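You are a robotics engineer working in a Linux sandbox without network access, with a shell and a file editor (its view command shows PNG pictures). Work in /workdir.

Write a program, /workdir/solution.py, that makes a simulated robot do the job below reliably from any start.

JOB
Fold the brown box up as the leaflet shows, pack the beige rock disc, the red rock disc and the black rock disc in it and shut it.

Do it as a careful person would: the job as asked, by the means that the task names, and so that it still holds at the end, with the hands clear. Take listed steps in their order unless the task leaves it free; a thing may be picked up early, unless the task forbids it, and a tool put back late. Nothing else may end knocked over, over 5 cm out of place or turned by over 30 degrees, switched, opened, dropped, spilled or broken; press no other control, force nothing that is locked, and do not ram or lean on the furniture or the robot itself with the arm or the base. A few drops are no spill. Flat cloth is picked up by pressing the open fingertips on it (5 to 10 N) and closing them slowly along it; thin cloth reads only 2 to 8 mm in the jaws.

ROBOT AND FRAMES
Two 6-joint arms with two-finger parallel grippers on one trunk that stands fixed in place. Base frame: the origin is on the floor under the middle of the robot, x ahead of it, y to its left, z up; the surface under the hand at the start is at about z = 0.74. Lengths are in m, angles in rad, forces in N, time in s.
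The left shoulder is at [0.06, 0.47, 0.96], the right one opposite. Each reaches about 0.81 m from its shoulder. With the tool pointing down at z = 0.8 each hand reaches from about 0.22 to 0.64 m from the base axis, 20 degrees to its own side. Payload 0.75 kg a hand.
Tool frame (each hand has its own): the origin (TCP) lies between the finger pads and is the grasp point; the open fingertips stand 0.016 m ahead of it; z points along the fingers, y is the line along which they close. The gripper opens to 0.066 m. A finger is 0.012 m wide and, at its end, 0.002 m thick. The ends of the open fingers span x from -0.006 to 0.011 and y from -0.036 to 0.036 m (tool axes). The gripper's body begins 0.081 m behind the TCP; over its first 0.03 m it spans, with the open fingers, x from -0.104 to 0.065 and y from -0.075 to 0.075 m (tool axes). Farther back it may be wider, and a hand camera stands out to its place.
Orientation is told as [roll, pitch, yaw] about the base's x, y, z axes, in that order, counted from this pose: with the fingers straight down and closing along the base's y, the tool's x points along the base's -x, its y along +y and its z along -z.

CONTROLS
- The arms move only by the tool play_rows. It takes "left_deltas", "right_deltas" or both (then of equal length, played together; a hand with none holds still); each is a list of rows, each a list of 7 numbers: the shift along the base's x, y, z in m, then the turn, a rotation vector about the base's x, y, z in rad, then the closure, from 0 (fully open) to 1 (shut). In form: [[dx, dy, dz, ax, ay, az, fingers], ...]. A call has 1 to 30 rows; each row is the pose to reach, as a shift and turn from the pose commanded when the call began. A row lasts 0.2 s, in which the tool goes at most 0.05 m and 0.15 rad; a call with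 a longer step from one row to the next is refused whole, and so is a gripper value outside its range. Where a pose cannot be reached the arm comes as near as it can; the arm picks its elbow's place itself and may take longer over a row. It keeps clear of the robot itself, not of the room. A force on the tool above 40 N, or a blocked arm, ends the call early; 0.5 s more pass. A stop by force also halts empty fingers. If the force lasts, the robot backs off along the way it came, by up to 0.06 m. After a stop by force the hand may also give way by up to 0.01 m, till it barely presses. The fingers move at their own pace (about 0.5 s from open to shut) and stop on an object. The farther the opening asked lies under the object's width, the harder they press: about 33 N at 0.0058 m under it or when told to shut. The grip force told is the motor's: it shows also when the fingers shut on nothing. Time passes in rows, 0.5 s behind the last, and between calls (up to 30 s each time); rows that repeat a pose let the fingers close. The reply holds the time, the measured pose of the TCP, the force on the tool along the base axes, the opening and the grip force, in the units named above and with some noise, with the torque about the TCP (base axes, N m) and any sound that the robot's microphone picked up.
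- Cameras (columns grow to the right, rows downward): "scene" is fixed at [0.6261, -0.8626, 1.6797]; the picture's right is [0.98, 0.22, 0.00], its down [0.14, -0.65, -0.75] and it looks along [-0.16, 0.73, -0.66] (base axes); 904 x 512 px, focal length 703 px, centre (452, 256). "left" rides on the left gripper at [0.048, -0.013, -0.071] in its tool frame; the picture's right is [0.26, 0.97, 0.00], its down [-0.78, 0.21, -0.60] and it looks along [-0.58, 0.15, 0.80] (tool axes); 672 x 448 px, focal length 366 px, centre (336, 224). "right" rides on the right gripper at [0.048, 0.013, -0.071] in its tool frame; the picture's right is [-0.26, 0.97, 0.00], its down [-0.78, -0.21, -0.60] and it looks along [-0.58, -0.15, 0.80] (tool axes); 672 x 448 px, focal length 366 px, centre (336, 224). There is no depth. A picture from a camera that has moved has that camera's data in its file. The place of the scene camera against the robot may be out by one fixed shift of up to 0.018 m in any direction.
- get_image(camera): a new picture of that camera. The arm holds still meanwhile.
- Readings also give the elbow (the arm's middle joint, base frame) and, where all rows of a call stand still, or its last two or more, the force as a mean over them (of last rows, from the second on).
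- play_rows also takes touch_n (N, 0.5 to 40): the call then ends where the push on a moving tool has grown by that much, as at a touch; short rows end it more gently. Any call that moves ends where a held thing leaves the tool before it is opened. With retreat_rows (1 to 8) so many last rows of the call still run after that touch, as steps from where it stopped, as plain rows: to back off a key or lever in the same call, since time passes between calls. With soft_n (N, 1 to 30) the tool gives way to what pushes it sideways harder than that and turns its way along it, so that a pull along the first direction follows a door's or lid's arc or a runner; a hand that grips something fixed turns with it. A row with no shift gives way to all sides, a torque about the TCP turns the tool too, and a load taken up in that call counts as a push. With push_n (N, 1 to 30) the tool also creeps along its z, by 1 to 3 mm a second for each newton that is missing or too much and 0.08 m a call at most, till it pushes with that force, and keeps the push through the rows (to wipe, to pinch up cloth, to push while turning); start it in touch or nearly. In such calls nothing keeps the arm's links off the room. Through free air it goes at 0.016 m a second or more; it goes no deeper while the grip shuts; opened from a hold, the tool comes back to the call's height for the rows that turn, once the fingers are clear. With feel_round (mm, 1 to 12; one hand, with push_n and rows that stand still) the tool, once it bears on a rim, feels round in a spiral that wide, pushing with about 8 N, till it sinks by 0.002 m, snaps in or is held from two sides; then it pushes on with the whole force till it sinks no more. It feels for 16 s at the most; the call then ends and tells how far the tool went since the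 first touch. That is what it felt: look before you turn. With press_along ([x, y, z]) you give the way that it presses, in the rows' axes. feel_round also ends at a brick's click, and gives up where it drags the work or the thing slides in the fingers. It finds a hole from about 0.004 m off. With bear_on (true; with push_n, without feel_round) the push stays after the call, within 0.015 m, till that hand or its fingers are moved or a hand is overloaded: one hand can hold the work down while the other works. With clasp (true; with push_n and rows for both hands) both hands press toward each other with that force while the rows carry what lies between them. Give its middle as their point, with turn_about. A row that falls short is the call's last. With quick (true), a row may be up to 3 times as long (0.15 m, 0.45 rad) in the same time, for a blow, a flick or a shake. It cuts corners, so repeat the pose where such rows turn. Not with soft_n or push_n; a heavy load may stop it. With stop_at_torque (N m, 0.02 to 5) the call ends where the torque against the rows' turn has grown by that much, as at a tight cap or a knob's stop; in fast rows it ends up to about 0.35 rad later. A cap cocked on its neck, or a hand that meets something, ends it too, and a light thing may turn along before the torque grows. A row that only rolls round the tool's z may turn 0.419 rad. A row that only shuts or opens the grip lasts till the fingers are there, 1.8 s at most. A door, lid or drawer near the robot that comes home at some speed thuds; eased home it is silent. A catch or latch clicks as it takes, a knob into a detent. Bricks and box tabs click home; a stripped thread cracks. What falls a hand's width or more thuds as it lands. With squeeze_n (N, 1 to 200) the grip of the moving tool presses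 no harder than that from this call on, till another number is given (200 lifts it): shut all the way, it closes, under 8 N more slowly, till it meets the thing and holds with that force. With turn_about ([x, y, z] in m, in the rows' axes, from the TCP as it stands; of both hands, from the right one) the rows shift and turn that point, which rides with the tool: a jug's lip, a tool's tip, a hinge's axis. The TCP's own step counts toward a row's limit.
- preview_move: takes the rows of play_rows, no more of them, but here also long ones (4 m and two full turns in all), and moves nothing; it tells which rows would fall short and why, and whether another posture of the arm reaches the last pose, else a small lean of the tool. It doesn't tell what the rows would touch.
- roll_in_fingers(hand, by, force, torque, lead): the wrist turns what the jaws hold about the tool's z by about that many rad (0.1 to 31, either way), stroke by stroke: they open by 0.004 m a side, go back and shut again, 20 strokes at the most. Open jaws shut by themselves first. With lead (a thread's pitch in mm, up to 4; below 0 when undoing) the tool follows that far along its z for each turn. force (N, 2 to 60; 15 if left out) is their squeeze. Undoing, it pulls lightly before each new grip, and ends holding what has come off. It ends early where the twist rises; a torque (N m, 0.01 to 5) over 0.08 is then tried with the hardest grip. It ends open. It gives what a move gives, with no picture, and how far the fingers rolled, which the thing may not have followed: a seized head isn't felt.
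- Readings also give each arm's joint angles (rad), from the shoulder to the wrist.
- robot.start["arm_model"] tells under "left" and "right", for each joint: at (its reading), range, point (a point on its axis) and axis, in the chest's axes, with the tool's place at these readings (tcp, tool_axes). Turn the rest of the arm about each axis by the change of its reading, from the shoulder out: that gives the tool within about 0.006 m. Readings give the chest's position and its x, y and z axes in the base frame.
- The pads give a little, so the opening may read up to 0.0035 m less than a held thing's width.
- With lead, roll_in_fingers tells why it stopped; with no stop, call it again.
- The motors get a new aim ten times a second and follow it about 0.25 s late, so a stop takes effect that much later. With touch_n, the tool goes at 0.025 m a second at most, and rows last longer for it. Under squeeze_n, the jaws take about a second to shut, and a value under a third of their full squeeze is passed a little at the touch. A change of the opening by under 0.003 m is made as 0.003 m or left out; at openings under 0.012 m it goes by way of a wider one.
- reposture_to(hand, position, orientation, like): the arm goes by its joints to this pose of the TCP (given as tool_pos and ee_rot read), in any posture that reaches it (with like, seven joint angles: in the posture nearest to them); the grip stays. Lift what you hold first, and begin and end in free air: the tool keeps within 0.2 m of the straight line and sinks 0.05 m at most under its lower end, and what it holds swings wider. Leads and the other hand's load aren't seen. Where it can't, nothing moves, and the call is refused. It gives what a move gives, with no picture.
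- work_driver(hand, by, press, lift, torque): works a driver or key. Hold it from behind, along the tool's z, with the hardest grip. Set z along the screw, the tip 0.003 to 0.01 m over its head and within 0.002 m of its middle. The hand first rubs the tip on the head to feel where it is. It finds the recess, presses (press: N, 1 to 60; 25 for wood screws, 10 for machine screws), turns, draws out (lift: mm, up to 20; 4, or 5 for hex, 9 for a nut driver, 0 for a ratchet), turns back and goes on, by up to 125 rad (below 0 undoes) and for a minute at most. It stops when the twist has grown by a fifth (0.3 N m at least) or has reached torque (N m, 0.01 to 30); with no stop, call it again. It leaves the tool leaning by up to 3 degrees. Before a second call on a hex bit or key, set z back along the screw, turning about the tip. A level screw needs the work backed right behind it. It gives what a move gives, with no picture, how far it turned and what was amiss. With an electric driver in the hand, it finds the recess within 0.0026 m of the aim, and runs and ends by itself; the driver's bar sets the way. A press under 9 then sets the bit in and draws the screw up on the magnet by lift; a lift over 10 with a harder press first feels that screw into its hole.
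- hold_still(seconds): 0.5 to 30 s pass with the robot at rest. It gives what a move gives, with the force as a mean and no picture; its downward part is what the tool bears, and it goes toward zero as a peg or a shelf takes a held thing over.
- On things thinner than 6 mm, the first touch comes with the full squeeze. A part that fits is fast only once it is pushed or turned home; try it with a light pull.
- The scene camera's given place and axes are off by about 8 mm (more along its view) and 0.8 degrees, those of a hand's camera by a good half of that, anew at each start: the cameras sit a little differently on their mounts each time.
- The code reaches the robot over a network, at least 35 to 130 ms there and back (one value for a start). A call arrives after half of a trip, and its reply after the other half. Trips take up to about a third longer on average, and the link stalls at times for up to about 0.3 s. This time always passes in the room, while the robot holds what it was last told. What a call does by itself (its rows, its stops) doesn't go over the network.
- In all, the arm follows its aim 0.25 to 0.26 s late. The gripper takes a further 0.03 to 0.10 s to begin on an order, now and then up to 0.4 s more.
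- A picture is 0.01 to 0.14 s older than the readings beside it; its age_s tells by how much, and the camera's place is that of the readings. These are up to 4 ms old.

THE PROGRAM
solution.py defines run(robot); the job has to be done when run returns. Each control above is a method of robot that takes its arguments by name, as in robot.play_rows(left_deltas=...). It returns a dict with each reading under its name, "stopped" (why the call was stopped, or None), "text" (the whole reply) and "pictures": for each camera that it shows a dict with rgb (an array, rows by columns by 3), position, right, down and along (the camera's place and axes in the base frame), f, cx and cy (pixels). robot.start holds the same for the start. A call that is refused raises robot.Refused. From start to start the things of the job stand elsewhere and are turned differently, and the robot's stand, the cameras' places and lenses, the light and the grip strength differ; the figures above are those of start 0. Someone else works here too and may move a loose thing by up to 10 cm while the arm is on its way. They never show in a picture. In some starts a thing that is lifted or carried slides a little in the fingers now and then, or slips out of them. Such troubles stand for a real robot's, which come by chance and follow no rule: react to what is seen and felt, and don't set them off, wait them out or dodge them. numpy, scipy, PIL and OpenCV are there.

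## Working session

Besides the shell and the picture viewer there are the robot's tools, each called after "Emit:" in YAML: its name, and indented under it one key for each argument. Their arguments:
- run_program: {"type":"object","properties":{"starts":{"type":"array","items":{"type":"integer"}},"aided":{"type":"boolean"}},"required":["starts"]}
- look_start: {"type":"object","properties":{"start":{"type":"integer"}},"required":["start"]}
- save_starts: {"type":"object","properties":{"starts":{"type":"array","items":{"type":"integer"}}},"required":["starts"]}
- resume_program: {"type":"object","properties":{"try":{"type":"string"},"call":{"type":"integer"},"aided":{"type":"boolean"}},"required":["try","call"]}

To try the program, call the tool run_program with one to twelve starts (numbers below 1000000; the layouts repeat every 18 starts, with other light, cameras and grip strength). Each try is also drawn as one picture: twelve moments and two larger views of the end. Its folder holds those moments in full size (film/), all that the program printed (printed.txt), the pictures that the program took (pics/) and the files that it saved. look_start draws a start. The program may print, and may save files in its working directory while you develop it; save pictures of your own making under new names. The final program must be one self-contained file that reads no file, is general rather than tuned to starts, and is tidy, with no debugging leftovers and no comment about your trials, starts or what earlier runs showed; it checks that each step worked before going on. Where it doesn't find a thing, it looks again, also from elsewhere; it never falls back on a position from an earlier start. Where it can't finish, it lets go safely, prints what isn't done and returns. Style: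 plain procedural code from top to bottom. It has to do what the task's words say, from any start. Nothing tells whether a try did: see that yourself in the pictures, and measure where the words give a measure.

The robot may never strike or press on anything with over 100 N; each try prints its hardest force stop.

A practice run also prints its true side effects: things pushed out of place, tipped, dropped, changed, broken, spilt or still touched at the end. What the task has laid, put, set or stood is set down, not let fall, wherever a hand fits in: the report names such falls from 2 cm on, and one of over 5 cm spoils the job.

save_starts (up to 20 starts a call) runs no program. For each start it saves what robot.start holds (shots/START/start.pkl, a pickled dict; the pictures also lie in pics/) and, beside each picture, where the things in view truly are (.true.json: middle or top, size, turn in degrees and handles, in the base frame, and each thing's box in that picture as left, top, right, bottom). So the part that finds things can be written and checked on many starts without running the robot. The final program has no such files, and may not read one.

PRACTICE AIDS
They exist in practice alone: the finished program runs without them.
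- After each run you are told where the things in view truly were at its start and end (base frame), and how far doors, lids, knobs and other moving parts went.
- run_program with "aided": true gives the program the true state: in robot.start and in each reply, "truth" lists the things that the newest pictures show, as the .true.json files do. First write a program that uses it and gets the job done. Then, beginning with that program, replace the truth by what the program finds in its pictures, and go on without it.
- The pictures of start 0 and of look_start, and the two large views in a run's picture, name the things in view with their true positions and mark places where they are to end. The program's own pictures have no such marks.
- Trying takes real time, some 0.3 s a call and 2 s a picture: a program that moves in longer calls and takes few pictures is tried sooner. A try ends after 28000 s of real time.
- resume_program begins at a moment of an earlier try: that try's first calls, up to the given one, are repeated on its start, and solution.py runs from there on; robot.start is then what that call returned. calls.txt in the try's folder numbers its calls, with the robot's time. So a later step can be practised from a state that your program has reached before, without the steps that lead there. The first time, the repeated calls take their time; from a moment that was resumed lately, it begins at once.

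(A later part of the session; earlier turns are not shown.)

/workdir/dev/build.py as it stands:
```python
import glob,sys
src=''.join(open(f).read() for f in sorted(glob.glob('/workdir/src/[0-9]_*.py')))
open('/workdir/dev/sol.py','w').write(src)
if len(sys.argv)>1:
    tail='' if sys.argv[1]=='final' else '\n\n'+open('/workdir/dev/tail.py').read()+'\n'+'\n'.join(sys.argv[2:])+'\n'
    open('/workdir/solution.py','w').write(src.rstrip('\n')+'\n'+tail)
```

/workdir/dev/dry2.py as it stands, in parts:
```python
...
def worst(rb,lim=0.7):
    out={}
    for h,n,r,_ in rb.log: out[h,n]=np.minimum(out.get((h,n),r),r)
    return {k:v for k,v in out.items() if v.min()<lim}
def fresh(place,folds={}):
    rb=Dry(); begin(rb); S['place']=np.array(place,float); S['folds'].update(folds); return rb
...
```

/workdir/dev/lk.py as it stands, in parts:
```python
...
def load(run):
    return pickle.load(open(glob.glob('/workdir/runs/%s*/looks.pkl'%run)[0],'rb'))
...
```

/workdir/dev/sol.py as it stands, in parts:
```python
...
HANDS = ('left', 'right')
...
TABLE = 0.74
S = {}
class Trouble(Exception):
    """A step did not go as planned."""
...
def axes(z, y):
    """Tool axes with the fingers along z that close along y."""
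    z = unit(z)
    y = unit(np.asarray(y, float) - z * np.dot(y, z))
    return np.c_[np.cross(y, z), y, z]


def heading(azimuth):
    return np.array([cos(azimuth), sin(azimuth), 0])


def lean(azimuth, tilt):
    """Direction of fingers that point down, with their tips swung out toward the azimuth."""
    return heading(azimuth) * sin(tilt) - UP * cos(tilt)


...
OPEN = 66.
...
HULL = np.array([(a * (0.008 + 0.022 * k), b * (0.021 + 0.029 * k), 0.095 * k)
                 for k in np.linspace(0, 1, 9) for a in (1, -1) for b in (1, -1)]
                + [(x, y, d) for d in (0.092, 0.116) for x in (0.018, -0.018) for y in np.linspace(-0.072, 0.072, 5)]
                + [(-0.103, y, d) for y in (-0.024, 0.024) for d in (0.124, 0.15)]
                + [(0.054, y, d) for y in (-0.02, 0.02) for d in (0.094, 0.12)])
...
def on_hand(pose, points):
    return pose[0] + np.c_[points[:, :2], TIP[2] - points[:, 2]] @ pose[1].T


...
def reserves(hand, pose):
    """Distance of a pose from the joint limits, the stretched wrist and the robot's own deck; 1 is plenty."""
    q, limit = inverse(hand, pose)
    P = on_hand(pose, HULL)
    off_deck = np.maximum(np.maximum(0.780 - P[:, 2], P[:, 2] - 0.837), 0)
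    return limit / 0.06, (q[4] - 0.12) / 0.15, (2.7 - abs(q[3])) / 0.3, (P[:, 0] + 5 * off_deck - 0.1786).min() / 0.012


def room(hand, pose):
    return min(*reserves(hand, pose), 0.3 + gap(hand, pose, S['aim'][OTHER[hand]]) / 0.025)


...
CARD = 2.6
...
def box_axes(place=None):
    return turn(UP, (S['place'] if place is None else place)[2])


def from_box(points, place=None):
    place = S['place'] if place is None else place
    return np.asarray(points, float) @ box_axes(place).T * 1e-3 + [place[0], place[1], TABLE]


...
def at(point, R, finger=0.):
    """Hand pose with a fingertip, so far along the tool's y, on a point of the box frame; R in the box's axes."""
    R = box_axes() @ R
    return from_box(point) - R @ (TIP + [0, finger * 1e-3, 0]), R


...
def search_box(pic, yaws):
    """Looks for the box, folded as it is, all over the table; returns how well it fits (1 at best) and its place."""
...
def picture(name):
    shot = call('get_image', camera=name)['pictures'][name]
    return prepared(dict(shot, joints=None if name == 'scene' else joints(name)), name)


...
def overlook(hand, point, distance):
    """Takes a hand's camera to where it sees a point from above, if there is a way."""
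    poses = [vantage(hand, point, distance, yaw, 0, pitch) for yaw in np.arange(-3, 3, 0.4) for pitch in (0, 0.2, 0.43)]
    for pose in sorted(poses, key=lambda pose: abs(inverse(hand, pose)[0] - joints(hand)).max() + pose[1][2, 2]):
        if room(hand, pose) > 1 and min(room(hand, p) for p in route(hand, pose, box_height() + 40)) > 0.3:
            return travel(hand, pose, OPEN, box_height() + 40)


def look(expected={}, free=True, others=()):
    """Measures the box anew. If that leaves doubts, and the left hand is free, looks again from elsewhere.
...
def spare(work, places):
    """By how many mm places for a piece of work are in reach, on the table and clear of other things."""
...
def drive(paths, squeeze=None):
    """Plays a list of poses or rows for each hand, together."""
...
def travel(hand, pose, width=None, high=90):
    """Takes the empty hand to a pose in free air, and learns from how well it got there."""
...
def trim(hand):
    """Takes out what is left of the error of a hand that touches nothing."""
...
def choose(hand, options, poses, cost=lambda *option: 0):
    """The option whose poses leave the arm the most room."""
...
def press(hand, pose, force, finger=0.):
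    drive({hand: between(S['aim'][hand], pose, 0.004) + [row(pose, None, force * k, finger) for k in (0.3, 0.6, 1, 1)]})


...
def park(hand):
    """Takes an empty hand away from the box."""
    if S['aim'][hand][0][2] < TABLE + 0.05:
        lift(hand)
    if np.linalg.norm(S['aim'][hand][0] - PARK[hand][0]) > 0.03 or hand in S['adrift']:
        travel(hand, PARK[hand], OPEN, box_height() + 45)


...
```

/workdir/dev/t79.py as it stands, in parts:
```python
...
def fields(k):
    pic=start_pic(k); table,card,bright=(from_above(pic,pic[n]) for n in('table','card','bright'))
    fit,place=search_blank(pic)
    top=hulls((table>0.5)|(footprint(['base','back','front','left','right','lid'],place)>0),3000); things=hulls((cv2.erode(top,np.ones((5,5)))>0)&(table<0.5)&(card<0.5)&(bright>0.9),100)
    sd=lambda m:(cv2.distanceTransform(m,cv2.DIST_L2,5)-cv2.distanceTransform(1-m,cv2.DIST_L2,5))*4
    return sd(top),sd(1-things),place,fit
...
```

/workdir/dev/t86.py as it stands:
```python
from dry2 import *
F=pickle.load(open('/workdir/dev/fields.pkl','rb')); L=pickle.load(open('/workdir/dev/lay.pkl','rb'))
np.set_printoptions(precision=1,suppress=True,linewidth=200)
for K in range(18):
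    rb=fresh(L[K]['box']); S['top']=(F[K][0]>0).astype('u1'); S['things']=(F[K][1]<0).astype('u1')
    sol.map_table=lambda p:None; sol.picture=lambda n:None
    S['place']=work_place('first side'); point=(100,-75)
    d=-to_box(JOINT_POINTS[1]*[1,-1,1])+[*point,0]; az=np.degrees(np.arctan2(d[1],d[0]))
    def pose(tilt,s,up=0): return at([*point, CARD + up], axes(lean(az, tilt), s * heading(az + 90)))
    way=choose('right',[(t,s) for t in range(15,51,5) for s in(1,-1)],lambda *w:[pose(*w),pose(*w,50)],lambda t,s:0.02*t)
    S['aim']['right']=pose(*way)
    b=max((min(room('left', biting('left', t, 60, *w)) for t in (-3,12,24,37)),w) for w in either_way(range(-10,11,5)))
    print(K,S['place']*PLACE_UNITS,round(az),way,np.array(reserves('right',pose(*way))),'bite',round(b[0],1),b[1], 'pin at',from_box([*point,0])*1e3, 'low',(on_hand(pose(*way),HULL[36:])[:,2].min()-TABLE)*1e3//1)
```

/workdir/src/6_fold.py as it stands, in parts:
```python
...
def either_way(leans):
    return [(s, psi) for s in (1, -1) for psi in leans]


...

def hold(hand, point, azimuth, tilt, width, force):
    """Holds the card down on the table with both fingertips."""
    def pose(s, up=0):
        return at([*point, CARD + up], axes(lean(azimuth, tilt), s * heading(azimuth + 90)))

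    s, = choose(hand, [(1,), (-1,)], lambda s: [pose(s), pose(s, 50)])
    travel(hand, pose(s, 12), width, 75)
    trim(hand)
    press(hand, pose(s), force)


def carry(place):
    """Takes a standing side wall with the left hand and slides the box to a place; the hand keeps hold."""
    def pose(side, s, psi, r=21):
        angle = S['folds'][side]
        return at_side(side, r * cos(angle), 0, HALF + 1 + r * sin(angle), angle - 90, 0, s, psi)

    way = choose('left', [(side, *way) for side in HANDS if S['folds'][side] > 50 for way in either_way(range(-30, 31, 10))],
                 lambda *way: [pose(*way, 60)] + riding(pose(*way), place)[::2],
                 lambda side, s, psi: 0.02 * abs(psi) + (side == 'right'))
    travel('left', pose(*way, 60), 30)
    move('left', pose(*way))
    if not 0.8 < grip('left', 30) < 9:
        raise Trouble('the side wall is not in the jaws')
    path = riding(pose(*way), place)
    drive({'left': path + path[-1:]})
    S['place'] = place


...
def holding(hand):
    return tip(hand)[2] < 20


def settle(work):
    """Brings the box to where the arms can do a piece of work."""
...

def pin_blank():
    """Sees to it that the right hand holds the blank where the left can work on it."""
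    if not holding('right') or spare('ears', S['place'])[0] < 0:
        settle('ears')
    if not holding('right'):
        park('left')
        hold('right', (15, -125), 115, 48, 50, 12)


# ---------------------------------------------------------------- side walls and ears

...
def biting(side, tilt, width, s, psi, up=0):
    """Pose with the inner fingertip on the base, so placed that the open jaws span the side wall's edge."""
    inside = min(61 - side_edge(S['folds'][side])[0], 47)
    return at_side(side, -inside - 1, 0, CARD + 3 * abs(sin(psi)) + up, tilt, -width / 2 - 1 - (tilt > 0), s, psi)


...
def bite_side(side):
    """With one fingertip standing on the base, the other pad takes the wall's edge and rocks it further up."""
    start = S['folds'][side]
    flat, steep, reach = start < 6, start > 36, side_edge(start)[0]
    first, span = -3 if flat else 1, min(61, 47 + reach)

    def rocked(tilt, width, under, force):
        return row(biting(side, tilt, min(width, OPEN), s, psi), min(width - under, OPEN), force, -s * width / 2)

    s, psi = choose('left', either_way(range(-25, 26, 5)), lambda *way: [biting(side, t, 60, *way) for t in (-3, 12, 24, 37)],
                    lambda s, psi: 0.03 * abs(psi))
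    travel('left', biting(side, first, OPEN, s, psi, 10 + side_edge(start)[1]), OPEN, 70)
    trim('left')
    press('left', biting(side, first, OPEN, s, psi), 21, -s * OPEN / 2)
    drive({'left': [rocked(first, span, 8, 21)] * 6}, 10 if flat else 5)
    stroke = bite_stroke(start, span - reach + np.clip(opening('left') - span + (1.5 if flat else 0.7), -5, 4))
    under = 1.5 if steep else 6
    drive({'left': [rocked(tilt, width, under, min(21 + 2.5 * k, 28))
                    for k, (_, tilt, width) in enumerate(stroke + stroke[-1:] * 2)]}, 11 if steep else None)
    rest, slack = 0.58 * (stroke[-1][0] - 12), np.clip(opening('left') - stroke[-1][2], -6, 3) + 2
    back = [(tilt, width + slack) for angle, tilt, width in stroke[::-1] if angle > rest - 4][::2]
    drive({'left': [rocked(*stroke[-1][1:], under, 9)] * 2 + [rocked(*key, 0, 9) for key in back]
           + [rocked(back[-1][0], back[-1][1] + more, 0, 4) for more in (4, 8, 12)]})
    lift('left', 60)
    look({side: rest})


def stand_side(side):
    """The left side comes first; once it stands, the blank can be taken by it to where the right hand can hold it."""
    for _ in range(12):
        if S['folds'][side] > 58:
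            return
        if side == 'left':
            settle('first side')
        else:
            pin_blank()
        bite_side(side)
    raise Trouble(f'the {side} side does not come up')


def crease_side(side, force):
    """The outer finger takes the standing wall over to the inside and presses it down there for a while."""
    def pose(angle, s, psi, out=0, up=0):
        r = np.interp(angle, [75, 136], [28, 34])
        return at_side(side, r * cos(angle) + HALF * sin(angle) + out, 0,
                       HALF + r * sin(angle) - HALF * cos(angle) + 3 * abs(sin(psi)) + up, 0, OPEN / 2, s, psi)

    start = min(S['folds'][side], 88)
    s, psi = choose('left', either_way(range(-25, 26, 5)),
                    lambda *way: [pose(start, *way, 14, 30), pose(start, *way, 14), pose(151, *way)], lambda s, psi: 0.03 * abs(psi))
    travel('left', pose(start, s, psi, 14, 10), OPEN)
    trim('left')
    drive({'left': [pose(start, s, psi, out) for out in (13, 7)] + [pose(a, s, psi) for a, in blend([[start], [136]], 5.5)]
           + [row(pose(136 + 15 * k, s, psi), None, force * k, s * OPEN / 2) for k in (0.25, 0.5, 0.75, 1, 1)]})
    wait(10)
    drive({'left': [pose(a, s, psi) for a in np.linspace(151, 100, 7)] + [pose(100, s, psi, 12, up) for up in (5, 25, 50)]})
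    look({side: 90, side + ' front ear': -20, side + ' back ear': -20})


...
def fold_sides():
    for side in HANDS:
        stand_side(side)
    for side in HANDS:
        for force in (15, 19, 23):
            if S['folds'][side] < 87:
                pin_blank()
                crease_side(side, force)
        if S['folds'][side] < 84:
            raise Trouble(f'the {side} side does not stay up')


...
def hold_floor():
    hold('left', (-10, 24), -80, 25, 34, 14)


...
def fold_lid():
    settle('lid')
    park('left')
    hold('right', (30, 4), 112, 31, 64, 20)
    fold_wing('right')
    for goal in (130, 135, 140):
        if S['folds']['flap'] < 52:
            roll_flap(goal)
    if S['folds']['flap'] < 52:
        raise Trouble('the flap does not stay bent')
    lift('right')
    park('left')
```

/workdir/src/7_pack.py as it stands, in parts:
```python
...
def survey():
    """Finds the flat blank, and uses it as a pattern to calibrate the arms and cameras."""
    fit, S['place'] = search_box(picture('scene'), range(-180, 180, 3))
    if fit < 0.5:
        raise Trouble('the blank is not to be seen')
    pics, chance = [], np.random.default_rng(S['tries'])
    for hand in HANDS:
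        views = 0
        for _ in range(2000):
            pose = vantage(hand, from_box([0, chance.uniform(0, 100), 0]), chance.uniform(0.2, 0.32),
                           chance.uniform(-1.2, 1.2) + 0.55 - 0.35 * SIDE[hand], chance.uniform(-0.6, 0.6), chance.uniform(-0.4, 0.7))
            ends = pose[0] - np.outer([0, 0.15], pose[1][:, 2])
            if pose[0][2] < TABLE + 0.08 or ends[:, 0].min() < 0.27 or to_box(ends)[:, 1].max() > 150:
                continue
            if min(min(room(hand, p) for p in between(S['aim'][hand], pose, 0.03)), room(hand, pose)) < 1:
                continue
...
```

```bash
cd /workdir/dev; sed -e 's/; az=np.degrees(np.arctan2(d\[1\],d\[0\]))/; az=float(sys.argv[1])/; s/for t in range(15,51,5)/for t in [float(sys.argv[2])]/' t86.py > t87.py; python3 t87.py 115 35 | cut -c1-150;  python3 t87.py 125 35 | cut -c1-150 | sed -n '2p;7p;14p;15p'
```

```text
0 [317. 175. -45.] 115 (35.0, 1) [7.3 0.7 7.4 5.1] bite 0.7 (1, 10) pin at [334.7  51.3 740. ] low 50.0
1 [372.  75. -69.] 115 (35.0, -1) [10.1  0.2  3.2  1.8] bite 4.3 (1, 10) pin at [337.8 -45.2 740. ] low 43.0
2 [322. 180. -48.] 115 (35.0, 1) [7.2 0.6 8.1 4.8] bite 1.7 (1, 10) pin at [333.2  55.5 740. ] low 50.0
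3 [357.  63. -37.] 115 (35.0, 1) [ 8.9  1.6  5.2 10.5] bite 2.6 (1, 10) pin at [391.7 -57.1 740. ] low 50.0
4 [355.  85. -33.] 115 (35.0, 1) [ 8.   2.   5.7 11.4] bite 1.8 (1, 10) pin at [398.  -32.4 740. ] low 50.0Traceback (most recent call last):
  File "/workdir/dev/t87.py", line 10, in <module>
    way=choose('right',[(t,s) for t in [float(sys.argv[2])] for s in(1,-1)],lambda *w:[pose(*w),pose(*w,50)],lambda t,s:0.02*t)
  File "/workdir/dev/sol.py", line 866, in choose
    raise Trouble(f'the {hand} arm has no room to work here')
sol.Trouble: the right arm has no room to work here
Traceback (most recent call last):
  File "/workdir/dev/t87.py", line 10, in <module>
    way=choose('right',[(t,s) for t in [float(sys.argv[2])] for s in(1,-1)],lambda *w:[pose(*w),pose(*w,50)],lambda t,s:0.02*t)
  File "/workdir/dev/sol.py", line 866, in choose
    raise Trouble(f'the {hand} arm has no room to work here')
sol.Trouble: the right arm has no room to work here
```

```bash
cd /workdir && python3 - <<'EOF'
s=open('src/6_fold.py').read()
old=s[s.index("def hold(hand, point"):s.index("def carry(place):")]
new='''def hold(hand, point, leans, width, force):
    """Holds the card down on the table with both fingertips, leaning by the first (azimuth, tilt) that leaves room."""
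    def pose(k, s, up=0):
        return at([*point, CARD + up], axes(lean(*leans[k]), s * heading(leans[k][0] + 90)))

    way = choose(hand, either_way(range(len(leans))), lambda s, k: [pose(k, s), pose(k, s, 50)], lambda s, k: 0.2 * k)[::-1]
    travel(hand, pose(*way, 12), width, 75)
    trim(hand)
    press(hand, pose(*way), force)


'''
new=new.replace("def pose(k, s, up=0)","def pose(s, k, up=0)").replace("[pose(k, s), pose(k, s, 50)]","[pose(s, k), pose(s, k, 50)]").replace("0.2 * k)[::-1]","0.2 * k)")
s=s.replace(old,new)
s=s.replace("hold('right', (15, -125), 115, 48, 50, 12)","hold('right', (15, -125), [(115, 48)], 50, 12)")
s=s.replace("hold('left', (-10, 24), -80, 25, 34, 14)","hold('left', (-10, 24), [(-80, 25)], 34, 14)")
s=s.replace("hold('right', (30, 4), 112, 31, 64, 20)","hold('right', (30, 4), [(112, 31)], 64, 20)")
old=s[s.index("def pin_blank():"):s.index("# ---------------------------------------------------------------- side walls and ears")]
new='''def pin_corner():
    """Sees to it that the right hand holds the flat blank where the left can raise its left side."""
    if not holding('right') or spare('first side', S['place'])[0] < 0:
        settle('first side')
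    if not holding('right'):
        hold('right', (100, -75), [(140, 30), (120, 30), (100, 35), (140, 20), (120, 20), (105, 45)], 44, 14)


'''+old
s=s.replace(s[s.index("def pin_blank():"):s.index("# ---------------------------------------------------------------- side walls and ears")],new)
old=s[s.index("def stand_side(side):"):s.index("def crease_side")]
new='''def stand_side(side, pin):
    for _ in range(10):
        if S['folds'][side] > 58:
            return
        pin()
        bite_side(side)
    raise Trouble(f'the {side} side does not come up')


'''
s=s.replace(old,new)
s=s.replace("    for side in HANDS:\n        stand_side(side)\n","    look({side: S['folds'][side] for side in HANDS})\n    stand_side('left', pin_corner)\n    park('right')\n    stand_side('right', pin_blank)\n")
s=s.replace("press('left', biting(side, first, OPEN, s, psi), 21, -s * OPEN / 2)\n    drive({'left': [rocked(first, span, 8, 21)] * 6}","press('left', biting(side, first, OPEN, s, psi), 19, -s * OPEN / 2)\n    drive({'left': [rocked(first, span, 8, 19)] * 6}")
s=s.replace('''    drive({'left': [rocked(tilt, width, under, min(21 + 2.5 * k, 28))
                    for k, (_, tilt, width) in enumerate(stroke + stroke[-1:] * 2)]}, 11 if steep else None)''','''    drive({'left': [rocked(tilt, width, under, np.interp(tilt, [20, 37], [19, 15])) for _, tilt, width in stroke + stroke[-1:] * 2]},
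          11 if steep else None)''')
s=s.replace("under, 9)] * 2 + [rocked(*key, 0, 9)","under, 7)] * 2 + [rocked(*key, 0, 7)")
open('src/6_fold.py','w').write(s)

s=open('src/7_pack.py').read()
s=s.replace('''        raise Trouble('the blank is not to be seen')
    pics, chance''','''        raise Trouble('the blank is not to be seen')
    overlook('left', from_box([0, 40, 0]), 0.4)
    S['place'] = search_box(picture('left'), np.degrees(S['place'][2]) + np.arange(-12, 13, 2))[1]
    pics, chance''')
open('src/7_pack.py','w').write(s)
EOF
python3 dev/build.py dev; cd dev; cat > t86.py <<'EOF'
from dry2 import *
F=pickle.load(open('/workdir/dev/fields.pkl','rb')); L=pickle.load(open('/workdir/dev/lay.pkl','rb'))
np.set_printoptions(precision=1,suppress=True,linewidth=200)
sol.map_table=lambda p:None; sol.picture=lambda n:None; sol.look=lambda *a,**k:None
for K in range(18):
    rb=fresh(L[K]['box']); S['top']=(F[K][0]>0).astype('u1'); S['things']=(F[K][1]<0).astype('u1')
    a=S['aim']['left']; overlook('left', from_box([0, 40, 0]), 0.4); o=S['aim']['left'][0]*1e3 if S['aim']['left'] is not a else None; park('left')
    rb.log=[]; pin_corner(); p=S['aim']['right']; z=p[1][:,2]@box_axes()
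    b=max((min(room('left', biting('left', t, 60, *w)) for t in (-3,12,24,37)),w) for w in either_way(range(-5,6,5)))
    print(K,o,round(np.degrees(np.arctan2(z[1],z[0]))),round(np.degrees(np.arccos(-z[2]))),np.array(reserves('right',p)),'bite',round(b[0],1),b[1], 'low',(on_hand(p,HULL[36:])[:,2].min()-TABLE)*1e3//1, worst(rb,0.5))
EOF
python3 t86.py
```

```text
0 [ 288.1  235.  1048. ] 140 30 [6.1 3.1 7.  7.2] bite 0.2 (1, 5) low 58.0 {}
1 [ 319.8  171.6 1030.4] 100 35 [9.7 1.4 4.7 4.5] bite 2.3 (1, 5) low 50.0 {}
2 [ 286.7  213.7 1048. ] 140 30 [6.2 2.9 7.1 7. ] bite 1.2 (1, 5) low 58.0 {}
3 [ 291.5  177.2 1030.4] 140 30 [ 7.5  3.9  6.5 12.5] bite 2.2 (1, 5) low 56.0 {}
4 [ 250.2  202.8 1030.4] 140 30 [ 6.4  4.5  6.7 13.2] bite 1.4 (1, 5) low 58.0 {}
5 [ 277.8  205.8 1030.4] 140 30 [9.1 1.8 6.2 6.5] bite 1.8 (1, 5) low 58.0 {}
6 [ 296.2  288.6 1030.4] 140 30 [ 1.8  4.8  7.5 12.4] bite 1.8 (1, 5) low 58.0 {}
7 [ 308.2  202.  1030.4] 140 30 [ 7.4  3.4  6.6 11.9] bite 1.8 (1, 5) low 58.0 {}
8 [ 296.1  219.  1048. ] 140 30 [6.5 3.1 6.9 7.9] bite 0.9 (1, 5) low 58.0 {}
9 [ 227.9  205.6 1030.4] 140 30 [ 6.8  4.1  6.6 12.1] bite 1.4 (1, 5) low 58.0 {}
10 [ 262.4  207.3 1030.4] 140 30 [9.3 1.7 6.2 5.5] bite 1.8 (1, 5) low 58.0 {}
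11 [ 305.9  172.9 1030.4] 140 30 [9.1 2.3 6.1 9.5] bite 1.8 (1, 5) low 58.0 {}
12 [ 257.2  199.2 1030.4] 140 30 [9.8 1.4 6.  4.5] bite 1.8 (1, 5) low 58.0 {}
13 [ 303.2  197.6 1030.4] 140 30 [ 4.8  5.4  6.9 16.2] bite 2.4 (1, 5) low 56.0 {}
14 [ 258.7  176.  1030.4] 140 20 [10.3  1.9  8.   2.9] bite 0.8 (1, 5) low 73.0 {}
15 [ 293.3  214.2 1048. ] 140 30 [5.9 3.1 7.1 7.8] bite 1.6 (1, 5) low 58.0 {}
16 [ 266.8  210.8 1030.4] 140 30 [9.2 1.7 6.2 5.6] bite 1.8 (1, 5) low 58.0 {}
17 [ 265.4  202.3 1030.4] 140 30 [9.4 1.7 6.1 5.8] bite 1.8 (1, 5) low 58.0 {}
```

Emit:
run_program:
  starts: [19,22,24]
  aided: true

```text
start 19: the program ran to its end; ended at 917 s after 444 calls; force stops 0; side effects: none; picture: runs/090_start19/film.png
truly, at the start (base frame, m): brown box middle [0.372, 0.075, 0.741], turned -69.0 degrees; rock disc middle [0.603, -0.215, 0.753], turned 17.0 degrees; brown box inside top [0.374, 0.075, 0.743], turned -69.0 degrees; rock disc middle [0.561, -0.148, 0.753], turned 32.0 degrees; rock disc middle [0.518, -0.08, 0.753], turned 47.0 degrees; brown box front wall middle [0.295, 0.044, 0.741], turned to -0.0 degrees (shut 90.0, open 0.0); brown box wall top middle [0.272, 0.035, 0.741], turned to -0.0 degrees (shut 90.0, open 0.0); brown box left side middle [0.329, 0.185, 0.741], turned to 0.0 degrees (shut 90.0, open 0.0); brown box back wall middle [0.45, 0.105, 0.741], turned to -0.0 degrees (shut 90.0, open 0.0); brown box inner wall middle [0.249, 0.026, 0.741], turned to -0.0 degrees (shut 90.0, open 0.0); brown box left front ear middle [0.25, 0.153, 0.741], turned to -0.0 degrees (shut 90.0, open 0.0); brown box right side middle [0.416, -0.035, 0.741], turned to 0.0 degrees (shut 90.0, open 0.0); brown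 box left back ear middle [0.406, 0.214, 0.741], turned to 0.0 degrees (shut 90.0, open 0.0); brown box right front ear middle [0.336, -0.066, 0.741], turned to -0.0 degrees (shut 90.0, open 0.0); brown box right back ear middle [0.492, -0.005, 0.741], turned to 0.0 degrees (shut 90.0, open 0.0); brown box lid middle [0.522, 0.134, 0.741], turned to -0.0 degrees (shut 90.0, open 0.0)
truly, at the end (base frame, m): brown box middle [0.309, 0.094, 0.741], turned -26.0 degrees; brown box inside top [0.309, 0.095, 0.743], turned -26.0 degrees; brown box back wall middle [0.336, 0.15, 0.763], turned to 87.3 degrees (shut 90.0, open 0.0); brown box left lid wing middle [0.228, 0.138, 0.766], turned to 92.2 degrees (shut 90.0, open 0.0); brown box lid middle [0.312, 0.1, 0.782], turned to 95.6 degrees (shut 90.0, open 0.0); brown box left side middle [0.222, 0.135, 0.763], turned to 90.5 degrees (shut 90.0, open 0.0); brown box wall top middle [0.283, 0.041, 0.784], turned to 94.6 degrees (shut 90.0, open 0.0); brown box right lid wing middle [0.394, 0.059, 0.766], turned to 89.7 degrees (shut 90.0, open 0.0); brown box left front ear middle [0.221, 0.071, 0.763], turned to 89.6 degrees (shut 90.0, open 0.0); brown box right side middle [0.396, 0.052, 0.763], turned to 90.0 degrees (shut 90.0, open 0.0); brown box lid flap middle [0.287, 0.048, 0.762], turned to 83.9 degrees (shut 90.0, open 0.0); brown box inner wall middle [0.285, 0.044, 0.763], turned to 84.4 degrees (shut 90.0, open 0.0); brown box front wall middle [0.282, 0.038, 0.763], turned to 89.4 degrees (shut 90.0, open 0.0)
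truly, parts that move: brown box front wall turns from 90 (shut) to 0 (open) degrees: -0 at the start, -1.9 to 91.1 on the way, 89.4 at the end; brown box wall top turns from 90 (shut) to 0 (open) degrees: -0 at the start, -0.2 to 98.7 on the way, 94.6 at the end; brown box left side turns from 90 (shut) to 0 (open) degrees: 0 at the start, 0 to 159.3 on the way, 90.5 at the end; brown box back wall turns from 90 (shut) to 0 (open) degrees: -0 at the start, -0.2 to 90.3 on the way, 87.3 at the end; brown box inner wall turns from 90 (shut) to 0 (open) degrees: -0 at the start, -0 to 108.5 on the way, 84.4 at the end; brown box left front ear turns from 90 (shut) to 0 (open) degrees: -0 at the start, -67.8 to 152.3 on the way, 89.6 at the end; brown box right side turns from 90 (shut) to 0 (open) degrees: 0 at the start, 0 to 155.2 on the way, 90 at the end; brown box left back ear turns from 90 (shut) to 0 (open) degrees: 0 at the start, -68.3 to 153.6 on the way, 89.4 at the end
nner 86(+9) cpu 0.4
331 t=697 fold_lid()
335 t=704 carry([0.315, 0.095, -26.002],)
      grip left 1.9 [-0.9 -0.7 -0.6]
    344 look moved [1.1 1.4 0.1] err [2.8 3.4 0.6] top 93(-10), inner 86(+9) cpu 0.4
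346 t=725 hold('right', (30, 4), [(112, 31)], 64, 20)
351 t=734 take_wing('right',)
      grip left 1.9 [-1.7 -0.4 -1.5]
    362 look moved [ 0.1 -0.7  0.5] err [2.9 2.9 0.8] inner 85(+9), top 94(-11), back 43, right wing 60, flap -4 cpu 1.1
362 t=757 tuck_wing('right', 168)
    370 look moved [-0.4  0.2 -0.2] err [2.9 3.2 0.4] inner 84(+10), top 95(-12), back 40, right wing 90 cpu 0.6
370 t=775 roll_flap(130,)
      grip left 1.9 [-0.3  0.2 -3.1]
    377 look moved [-0.8  0.2 -0.1] err [2.1 3.6 0.2] inner 84(+10), top 95(-12), flap 62, back 19, lid 24 cpu 1.2
    381 look moved [ 0.2 -0.2  0.1] err [2.3 3.4 0.3] top 95(-12), inner 84(+10), right 90 cpu 0.4
381 t=799 pack()
      spot beige scene (array([ 605.8, -211.6,  744. ]), array([ 395. , -151.1,    4. ]), array([2.8, 3.4]))
382 t=799 pack_disc('beige', [0.606, -0.212, 0.744])
      spot beige right (array([ 607.6, -211.2,  744. ]), array([ 396.5, -150. ,    4. ]), array([4.6, 3.8]))
      grip right 40.3 [2.5 0.8 2.5]
    390 look moved [-0.3 -0.  -0. ] err [2.  3.4 0.3] top 95(-12) cpu 0.4
      spot red scene (array([ 563.1, -143.7,  744. ]), array([ 327.4, -108.3,    4. ]), array([2.1, 4.3]))
394 t=819 pack_disc('red', [0.563, -0.144, 0.744])
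      spot red right (array([ 565., -143.,  744.]), array([ 328.8, -106.8,    4. ]), array([4., 5.]))
      grip right 40.5 [0.9 0.9 0.8]
    402 look moved [-0.9  0.8 -0.3] err [2.1 3.3 0.1] top 95(-12) cpu 0.4
      spot black scene (array([520.8, -74.8, 744. ]), array([260.8, -63.4,   4. ]), array([2.8, 5.2]))
406 t=837 pack_disc('black', [0.521, -0.075, 0.744])
      spot black right (array([521.6, -75.2, 744. ]), array([261.8, -63.4,   4. ]), array([3.6, 4.8]))
      grip right 40.5 [ 2.5 -0.4 -1.1]
    414 look moved [-0.3  0.3  0. ] err [1.8 3.6 0.1] top 95(-12) cpu 0.4
      spot beige scene None
      spot red scene None
      spot black scene None
    420 look moved [-1.9  1.3  0.3] err [1.9 3.9 0.2] top 95(-12) cpu 0.4
420 t=854 shut()
440 t=904 overlook('left', [0.312, 0.098, 0.74], np.float64(0.2571622292937703))
    443 look moved [-1.3 -0.8  0.6] err [1.8 3.8 0.4] lid 96(-4), top 95(-13), back 87, flap 84(+3), right back ear 89(+3), inner 84(+10) cpu 6.5 [0.98, 0.98, 0.86, 0.89, 0.98]
The box is folded, packed and shut.
END calls 444 t 917.0

start 22: the program ran to its end; ended at 335 s after 185 calls; force stops 0; side effects: disc box is still touched; disc box front is still touched; disc box right front ear is still touched; picture: runs/090_start22/film.png
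truly, at the start (base frame, m): brown box middle [0.318, 0.087, 0.741], turned -33.0 degrees; rock disc middle [0.495, -0.156, 0.753], turned -60.0 degrees; brown box inside top [0.319, 0.089, 0.743], turned -33.0 degrees; rock disc middle [0.552, -0.099, 0.753], turned -45.0 degrees; rock disc middle [0.608, -0.042, 0.753], turned -30.0 degrees; brown box right front ear middle [0.369, -0.049, 0.741], turned to -0.0 degrees (shut 90.0, open 0.0); brown box inner wall middle [0.245, -0.023, 0.741], turned to 0.0 degrees (shut 90.0, open 0.0); brown box wall top middle [0.258, -0.003, 0.741], turned to -0.0 degrees (shut 90.0, open 0.0); brown box back wall middle [0.364, 0.157, 0.741], turned to -0.0 degrees (shut 90.0, open 0.0); brown box front wall middle [0.272, 0.018, 0.741], turned to -0.0 degrees (shut 90.0, open 0.0); brown box left side middle [0.219, 0.153, 0.741], turned to 0.0 degrees (shut 90.0, open 0.0); brown box left back ear middle [0.265, 0.221, 0.741], turned to 0.0 degrees (shut 90.0, open 0.0); brown box right side middle [0.417, 0.022, 0.741], turned to 0.0 degrees (shut 90.0, open 0.0); brown box lid middle [0.407, 0.222, 0.741], turned to -0.0 degrees (shut 90.0, open 0.0); brown box right back ear middle [0.462, 0.091, 0.741], turned to 0.0 degrees (shut 90.0, open 0.0); brown box left front ear middle [0.172, 0.081, 0.741], turned to -0.0 degrees (shut 90.0, open 0.0)
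truly, at the end (base frame, m): brown box middle [0.35, 0.086, 0.742], turned -34.0 degrees; rock disc middle [0.495, -0.156, 0.753], turned -60.0 degrees; brown box inside top [0.351, 0.087, 0.743], turned -34.0 degrees; rock disc middle [0.552, -0.099, 0.753], turned -45.0 degrees; rock disc middle [0.608, -0.042, 0.753], turned -30.0 degrees; brown box left side middle [0.252, 0.151, 0.742], turned to -0.0 degrees (shut 90.0, open 0.0); brown box right front ear middle [0.401, -0.05, 0.741], turned to 0.0 degrees (shut 90.0, open 0.0); brown box right side middle [0.448, 0.021, 0.741], turned to -0.0 degrees (shut 90.0, open 0.0); brown box left back ear middle [0.298, 0.22, 0.742], turned to 0.0 degrees (shut 90.0, open 0.0); brown box left front ear middle [0.204, 0.08, 0.742], turned to 0.0 degrees (shut 90.0, open 0.0); brown box front wall middle [0.304, 0.017, 0.741], turned to -0.1 degrees (shut 90.0, open 0.0); brown box wall top middle [0.29, -0.004, 0.741], turned to 0.3 degrees (shut 90.0, open 0.0); brown box inner wall middle [0.277, -0.024, 0.742], turned to -0.0 degrees (shut 90.0, open 0.0); brown box back wall middle [0.396, 0.155, 0.742], turned to -0.0 degrees (shut 90.0, open 0.0); brown box right back ear middle [0.494, 0.09, 0.742], turned to 0.0 degrees (shut 90.0, open 0.0); brown box left lid wing middle [0.351, 0.282, 0.742], turned to 0.0 degrees (shut 90.0, open 0.0)
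truly, parts that move: brown box right front ear turns from 90 (shut) to 0 (open) degrees: -0 at the start, -0 to -0 on the way, 0 at the end; brown box inner wall turns from 90 (shut) to 0 (open) degrees: 0 at the start, 0 to 0 on the way, -0 at the end; brown box wall top turns from 90 (shut) to 0 (open) degrees: -0 at the start, -0 to 0.3 on the way, 0.3 at the end; brown box back wall turns from 90 (shut) to 0 (open) degrees: -0 at the start, -0 to -0 on the way, -0 at the end; brown box front wall turns from 90 (shut) to 0 (open) degrees: -0 at the start, -0.1 to -0 on the way, -0.1 at the end; brown box left side turns from 90 (shut) to 0 (open) degrees: 0 at the start, 0 to 0.1 on the way, -0 at the end; brown box left back ear turns from 90 (shut) to 0 (open) degrees: 0 at the start, 0 to 0.1 on the way, 0 at the end; brown box right side turns from 90 (shut) to 0 (open) degrees: 0 at the start, 0 to 0 on the way, -0 at the end
6 t=9 survey()
7 t=9 overlook('left', [0.338, 0.13, 0.74], 0.4)
calibrated {'left': array([-0.4,  0.3, -0.3,  0.5,  0. , -1.1]), 'right': array([ 0.1, -0. , -0.1,  0.7, -1.2,  2.2])} [320.4  87.6 -33.4] [2.6 0.2 0.1]
    42 look moved [0. 0. 0.] err [2.6 0.1 0.1]  cpu 0.4
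42 t=67 fold_sides()
    44 look moved [-0.  0. -0.] err [2.6 0.2 0.1]  cpu 0.8
45 t=67 drag([0.355, 0.09, -33.437],)
    51 look moved [-3.  -3.8 -0.1] err [2.4 0.  0.2]  cpu 1.4 [0.89, 0.89, 0.89]
52 t=82 hold('right', (100, -75), [(140, 30), (120, 30), (100, 35), (140, 20), (120, 20), (105, 45)], 44, 14)
55 t=93 bite_side('left',)
    64 look moved [0.1 0.3 0. ] err [ 2.3  0.2 -0. ]  cpu 0.7
64 t=110 bite_side('left',)
    73 look moved [-0.1 -0.  -0. ] err [2.4 0.1 0.1]  cpu 0.7
73 t=128 bite_side('left',)
    84 look moved [-0. -0.  0.] err [2.4 0.1 0.1]  cpu 0.7
84 t=148 bite_side('left',)
    93 look moved [-0. -0. -0.] err [2.4 0.1 0.1]  cpu 0.7
93 t=166 bite_side('left',)
    104 look moved [-0. -0.  0.] err [2.3 0.3 0.2]  cpu 0.7
104 t=184 bite_side('left',)
    115 look moved [ 0.  -0.1 -0. ] err [2.3 0.2 0.2]  cpu 0.6
115 t=204 bite_side('left',)
    124 look moved [-0. -0. -0.] err [2.5 0.2 0.2]  cpu 0.7
124 t=221 bite_side('left',)
    134 look moved [-0.  0. -0.] err [2.5 0.2 0.2]  cpu 0.7
134 t=239 bite_side('left',)
    145 look moved [-0.  -0.1 -0. ] err [2.3 0.1 0.2]  cpu 0.7
145 t=257 bite_side('left',)
    154 look moved [0. 0. 0.] err [2.3 0.1 0.2]  cpu 0.7
Trouble while folding the sides: the left side does not come up
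154 t=274 withdraw()
    163 look moved [ 0.2 -0.4  0. ] err [ 2.3  0.1 -0.1]  cpu 0.4
163 t=291 fold_sides()
    165 look moved [ 0.1 -0.1  0. ] err [ 2.3 -0.  -0.1]  cpu 0.7
166 t=291 hold('right', (100, -75), [(140, 30), (120, 30), (100, 35), (140, 20), (120, 20), (105, 45)], 44, 14)
171 t=303 bite_side('left',)
    179 look moved [0.2 0.3 0. ] err [2.4 0.2 0.1]  cpu 0.7
179 t=320 bite_side('left',)
      >> 183 play_rows None ["left hand out of reach, approached as far as the arm can: row 5 (row 5: the arm would meet the robot's body; short by 0.007 m and 0.017 rad)"]
Trouble while folding the sides: an arm fell short
183 t=333 withdraw()
      >> 185 play_rows None ["left hand out of reach, approached as far as the arm can: row 1 (row 1: the arm would meet the robot's body; short by 0.009 m and 0.017 rad)"]
TROUBLE an arm fell short
END calls 185 t 334.6

start 24: the program ran to its end; ended at 1138 s after 567 calls; force stops 4, the hardest at 40 N; side effects: none; picture: runs/090_start24/film.png
truly, at the start (base frame, m): brown box middle [0.382, 0.22, 0.741], turned -46.0 degrees; rock disc middle [0.558, 0.023, 0.753], turned -174.0 degrees; brown box inside top [0.383, 0.222, 0.743], turned -46.0 degrees; rock disc middle [0.587, -0.052, 0.753], turned -159.0 degrees; rock disc middle [0.616, -0.126, 0.753], turned -144.0 degrees; brown box back wall middle [0.442, 0.278, 0.741], turned to -0.0 degrees (shut 90.0, open 0.0); brown box front wall middle [0.322, 0.163, 0.741], turned to -0.0 degrees (shut 90.0, open 0.0); brown box right side middle [0.464, 0.135, 0.741], turned to 0.0 degrees (shut 90.0, open 0.0); brown box right back ear middle [0.523, 0.193, 0.741], turned to 0.0 degrees (shut 90.0, open 0.0); brown box wall top middle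 [0.304, 0.146, 0.741], turned to -0.0 degrees (shut 90.0, open 0.0); brown box left side middle [0.3, 0.306, 0.741], turned to 0.0 degrees (shut 90.0, open 0.0); brown box right front ear middle [0.402, 0.076, 0.741], turned to -0.0 degrees (shut 90.0, open 0.0); brown box lid middle [0.498, 0.332, 0.741], turned to -0.0 degrees (shut 90.0, open 0.0); brown box left back ear middle [0.36, 0.363, 0.741], turned to 0.0 degrees (shut 90.0, open 0.0); brown box inner wall middle [0.286, 0.129, 0.741], turned to 0.0 degrees (shut 90.0, open 0.0); brown box left front ear middle [0.239, 0.246, 0.741], turned to -0.0 degrees (shut 90.0, open 0.0)
truly, at the end (base frame, m): brown box middle [0.359, 0.102, 0.742], turned -17.0 degrees; rock disc middle [0.312, 0.133, 0.752], turned -147.0 degrees; brown box inside top [0.359, 0.103, 0.743], turned -17.0 degrees; rock disc middle [0.411, 0.104, 0.752], turned -124.0 degrees; rock disc middle [0.36, 0.109, 0.752], turned -102.0 degrees; brown box lid flap middle [0.378, 0.165, 0.894], turned to 61.9 degrees (shut 90.0, open 0.0); brown box left lid wing middle [0.292, 0.196, 0.832], turned to 90.1 degrees (shut 90.0, open 0.0); brown box lid middle [0.384, 0.184, 0.831], turned to 45.1 degrees (shut 90.0, open 0.0); brown box left back ear middle [0.308, 0.179, 0.762], turned to 89.4 degrees (shut 90.0, open 0.0); brown box right lid wing middle [0.467, 0.141, 0.832], turned to 90.1 degrees (shut 90.0, open 0.0); brown box back wall middle [0.381, 0.174, 0.758], turned to 49.1 degrees (shut 90.0, open 0.0); brown box left side middle [0.267, 0.13, 0.763], turned to 91.7 degrees (shut 90.0, open 0.0); brown box right back ear middle [0.445, 0.137, 0.763], turned to 86.7 degrees (shut 90.0, open 0.0); brown box wall top middle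 [0.341, 0.046, 0.784], turned to 95.1 degrees (shut 90.0, open 0.0); brown box inner wall middle [0.342, 0.05, 0.763], turned to 84.0 degrees (shut 90.0, open 0.0); brown box right side middle [0.451, 0.073, 0.763], turned to 90.1 degrees (shut 90.0, open 0.0)
truly, parts that move: brown box back wall turns from 90 (shut) to 0 (open) degrees: -0 at the start, -1 to 90.6 on the way, 49.1 at the end; brown box front wall turns from 90 (shut) to 0 (open) degrees: -0 at the start, -2.2 to 91.1 on the way, 89.3 at the end; brown box right side turns from 90 (shut) to 0 (open) degrees: 0 at the start, 0 to 160 on the way, 90.1 at the end; brown box right back ear turns from 90 (shut) to 0 (open) degrees: 0 at the start, -68.4 to 150.5 on the way, 86.7 at the end; brown box wall top turns from 90 (shut) to 0 (open) degrees: -0 at the start, -0.3 to 98.6 on the way, 95.1 at the end; brown box left side turns from 90 (shut) to 0 (open) degrees: 0 at the start, 0 to 153.4 on the way, 91.7 at the end; brown box right front ear turns from 90 (shut) to 0 (open) degrees: -0 at the start, -68.2 to 146.4 on the way, 89.5 at the end; brown box lid turns from 90 (shut) to 0 (open) degrees: -0 at the start, -0 to 77.7 on the way, 45.1 at the end
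e tool passed its limit at 40 N (the readings are from after the stop); the commanded pose is now the measured one []
Trouble while shutting the box: stopped in row 6 (left hand): the force on the tool passed its limit at 40 N (the readings are from after the stop); the commanded pose is now the measured one
457 t=913 withdraw()
468 t=931 overlook('left', [0.37, 0.147, 0.74], np.float64(0.31996682662700193))
    471 look moved [ 9.5 -5.1  2.5] err [ 7.1 -0.3 -0.7] lid 45, left back ear 89, back 49, top 95(-110), inner 84(+22), front 89(+7) cpu 11.5 [0.9, 0.94, 0.94, 0.93, 0.72]
471 t=934 shut()
      >> 487 play_rows stopped in row 6 (left hand): the force on the tool passed its limit at 40 N (the readings are from after the stop); the commanded pose is now the measured one []
Trouble while shutting the box: stopped in row 6 (left hand): the force on the tool passed its limit at 40 N (the readings are from after the stop); the commanded pose is now the measured one
487 t=979 withdraw()
498 t=998 overlook('left', [0.386, 0.166, 0.74], np.float64(0.34874182801936965))
    501 look moved [ 9.6 -4.2  3.2] err [ 6.  -1.7 -1. ] top 95(-110), inner 84(+22), front 89(+6) cpu 5.8
501 t=1001 shut()
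502 t=1001 carry([0.345, 0.105, -24.002],)
      grip left 1.9 [-0.5  0.3 -0.8]
    509 look moved [2.  3.  0.4] err [ 7.   0.6 -0.7] top 95(-98), inner 84(-18), front 89(+5), back 43 cpu 3.8 [0.86, 0.91, 0.82]
      >> 525 play_rows stopped in row 5 (left hand): the force on the tool passed its limit at 40 N (the readings are from after the stop); the commanded pose is now the measured one []
Trouble while shutting the box: stopped in row 5 (left hand): the force on the tool passed its limit at 40 N (the readings are from after the stop); the commanded pose is now the measured one
525 t=1059 withdraw()
536 t=1077 overlook('left', [0.378, 0.18, 0.74], np.float64(0.3498901099628464))
    539 look moved [ 8.2 -1.4  2.6] err [ 6.9  0.3 -0.5] back 49, top 95(-99), inner 84(+11) cpu 7.1 [0.94, 0.94, 0.95, 0.85, 0.82]
539 t=1080 shut()
      >> 555 play_rows stopped in row 6 (left hand): the force on the tool passed its limit at 40 N (the readings are from after the stop); the commanded pose is now the measured one []
Trouble while shutting the box: stopped in row 6 (left hand): the force on the tool passed its limit at 40 N (the readings are from after the stop); the commanded pose is now the measured one
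555 t=1120 withdraw()
Not done: shutting the box
END calls 566 t 1138.2
```

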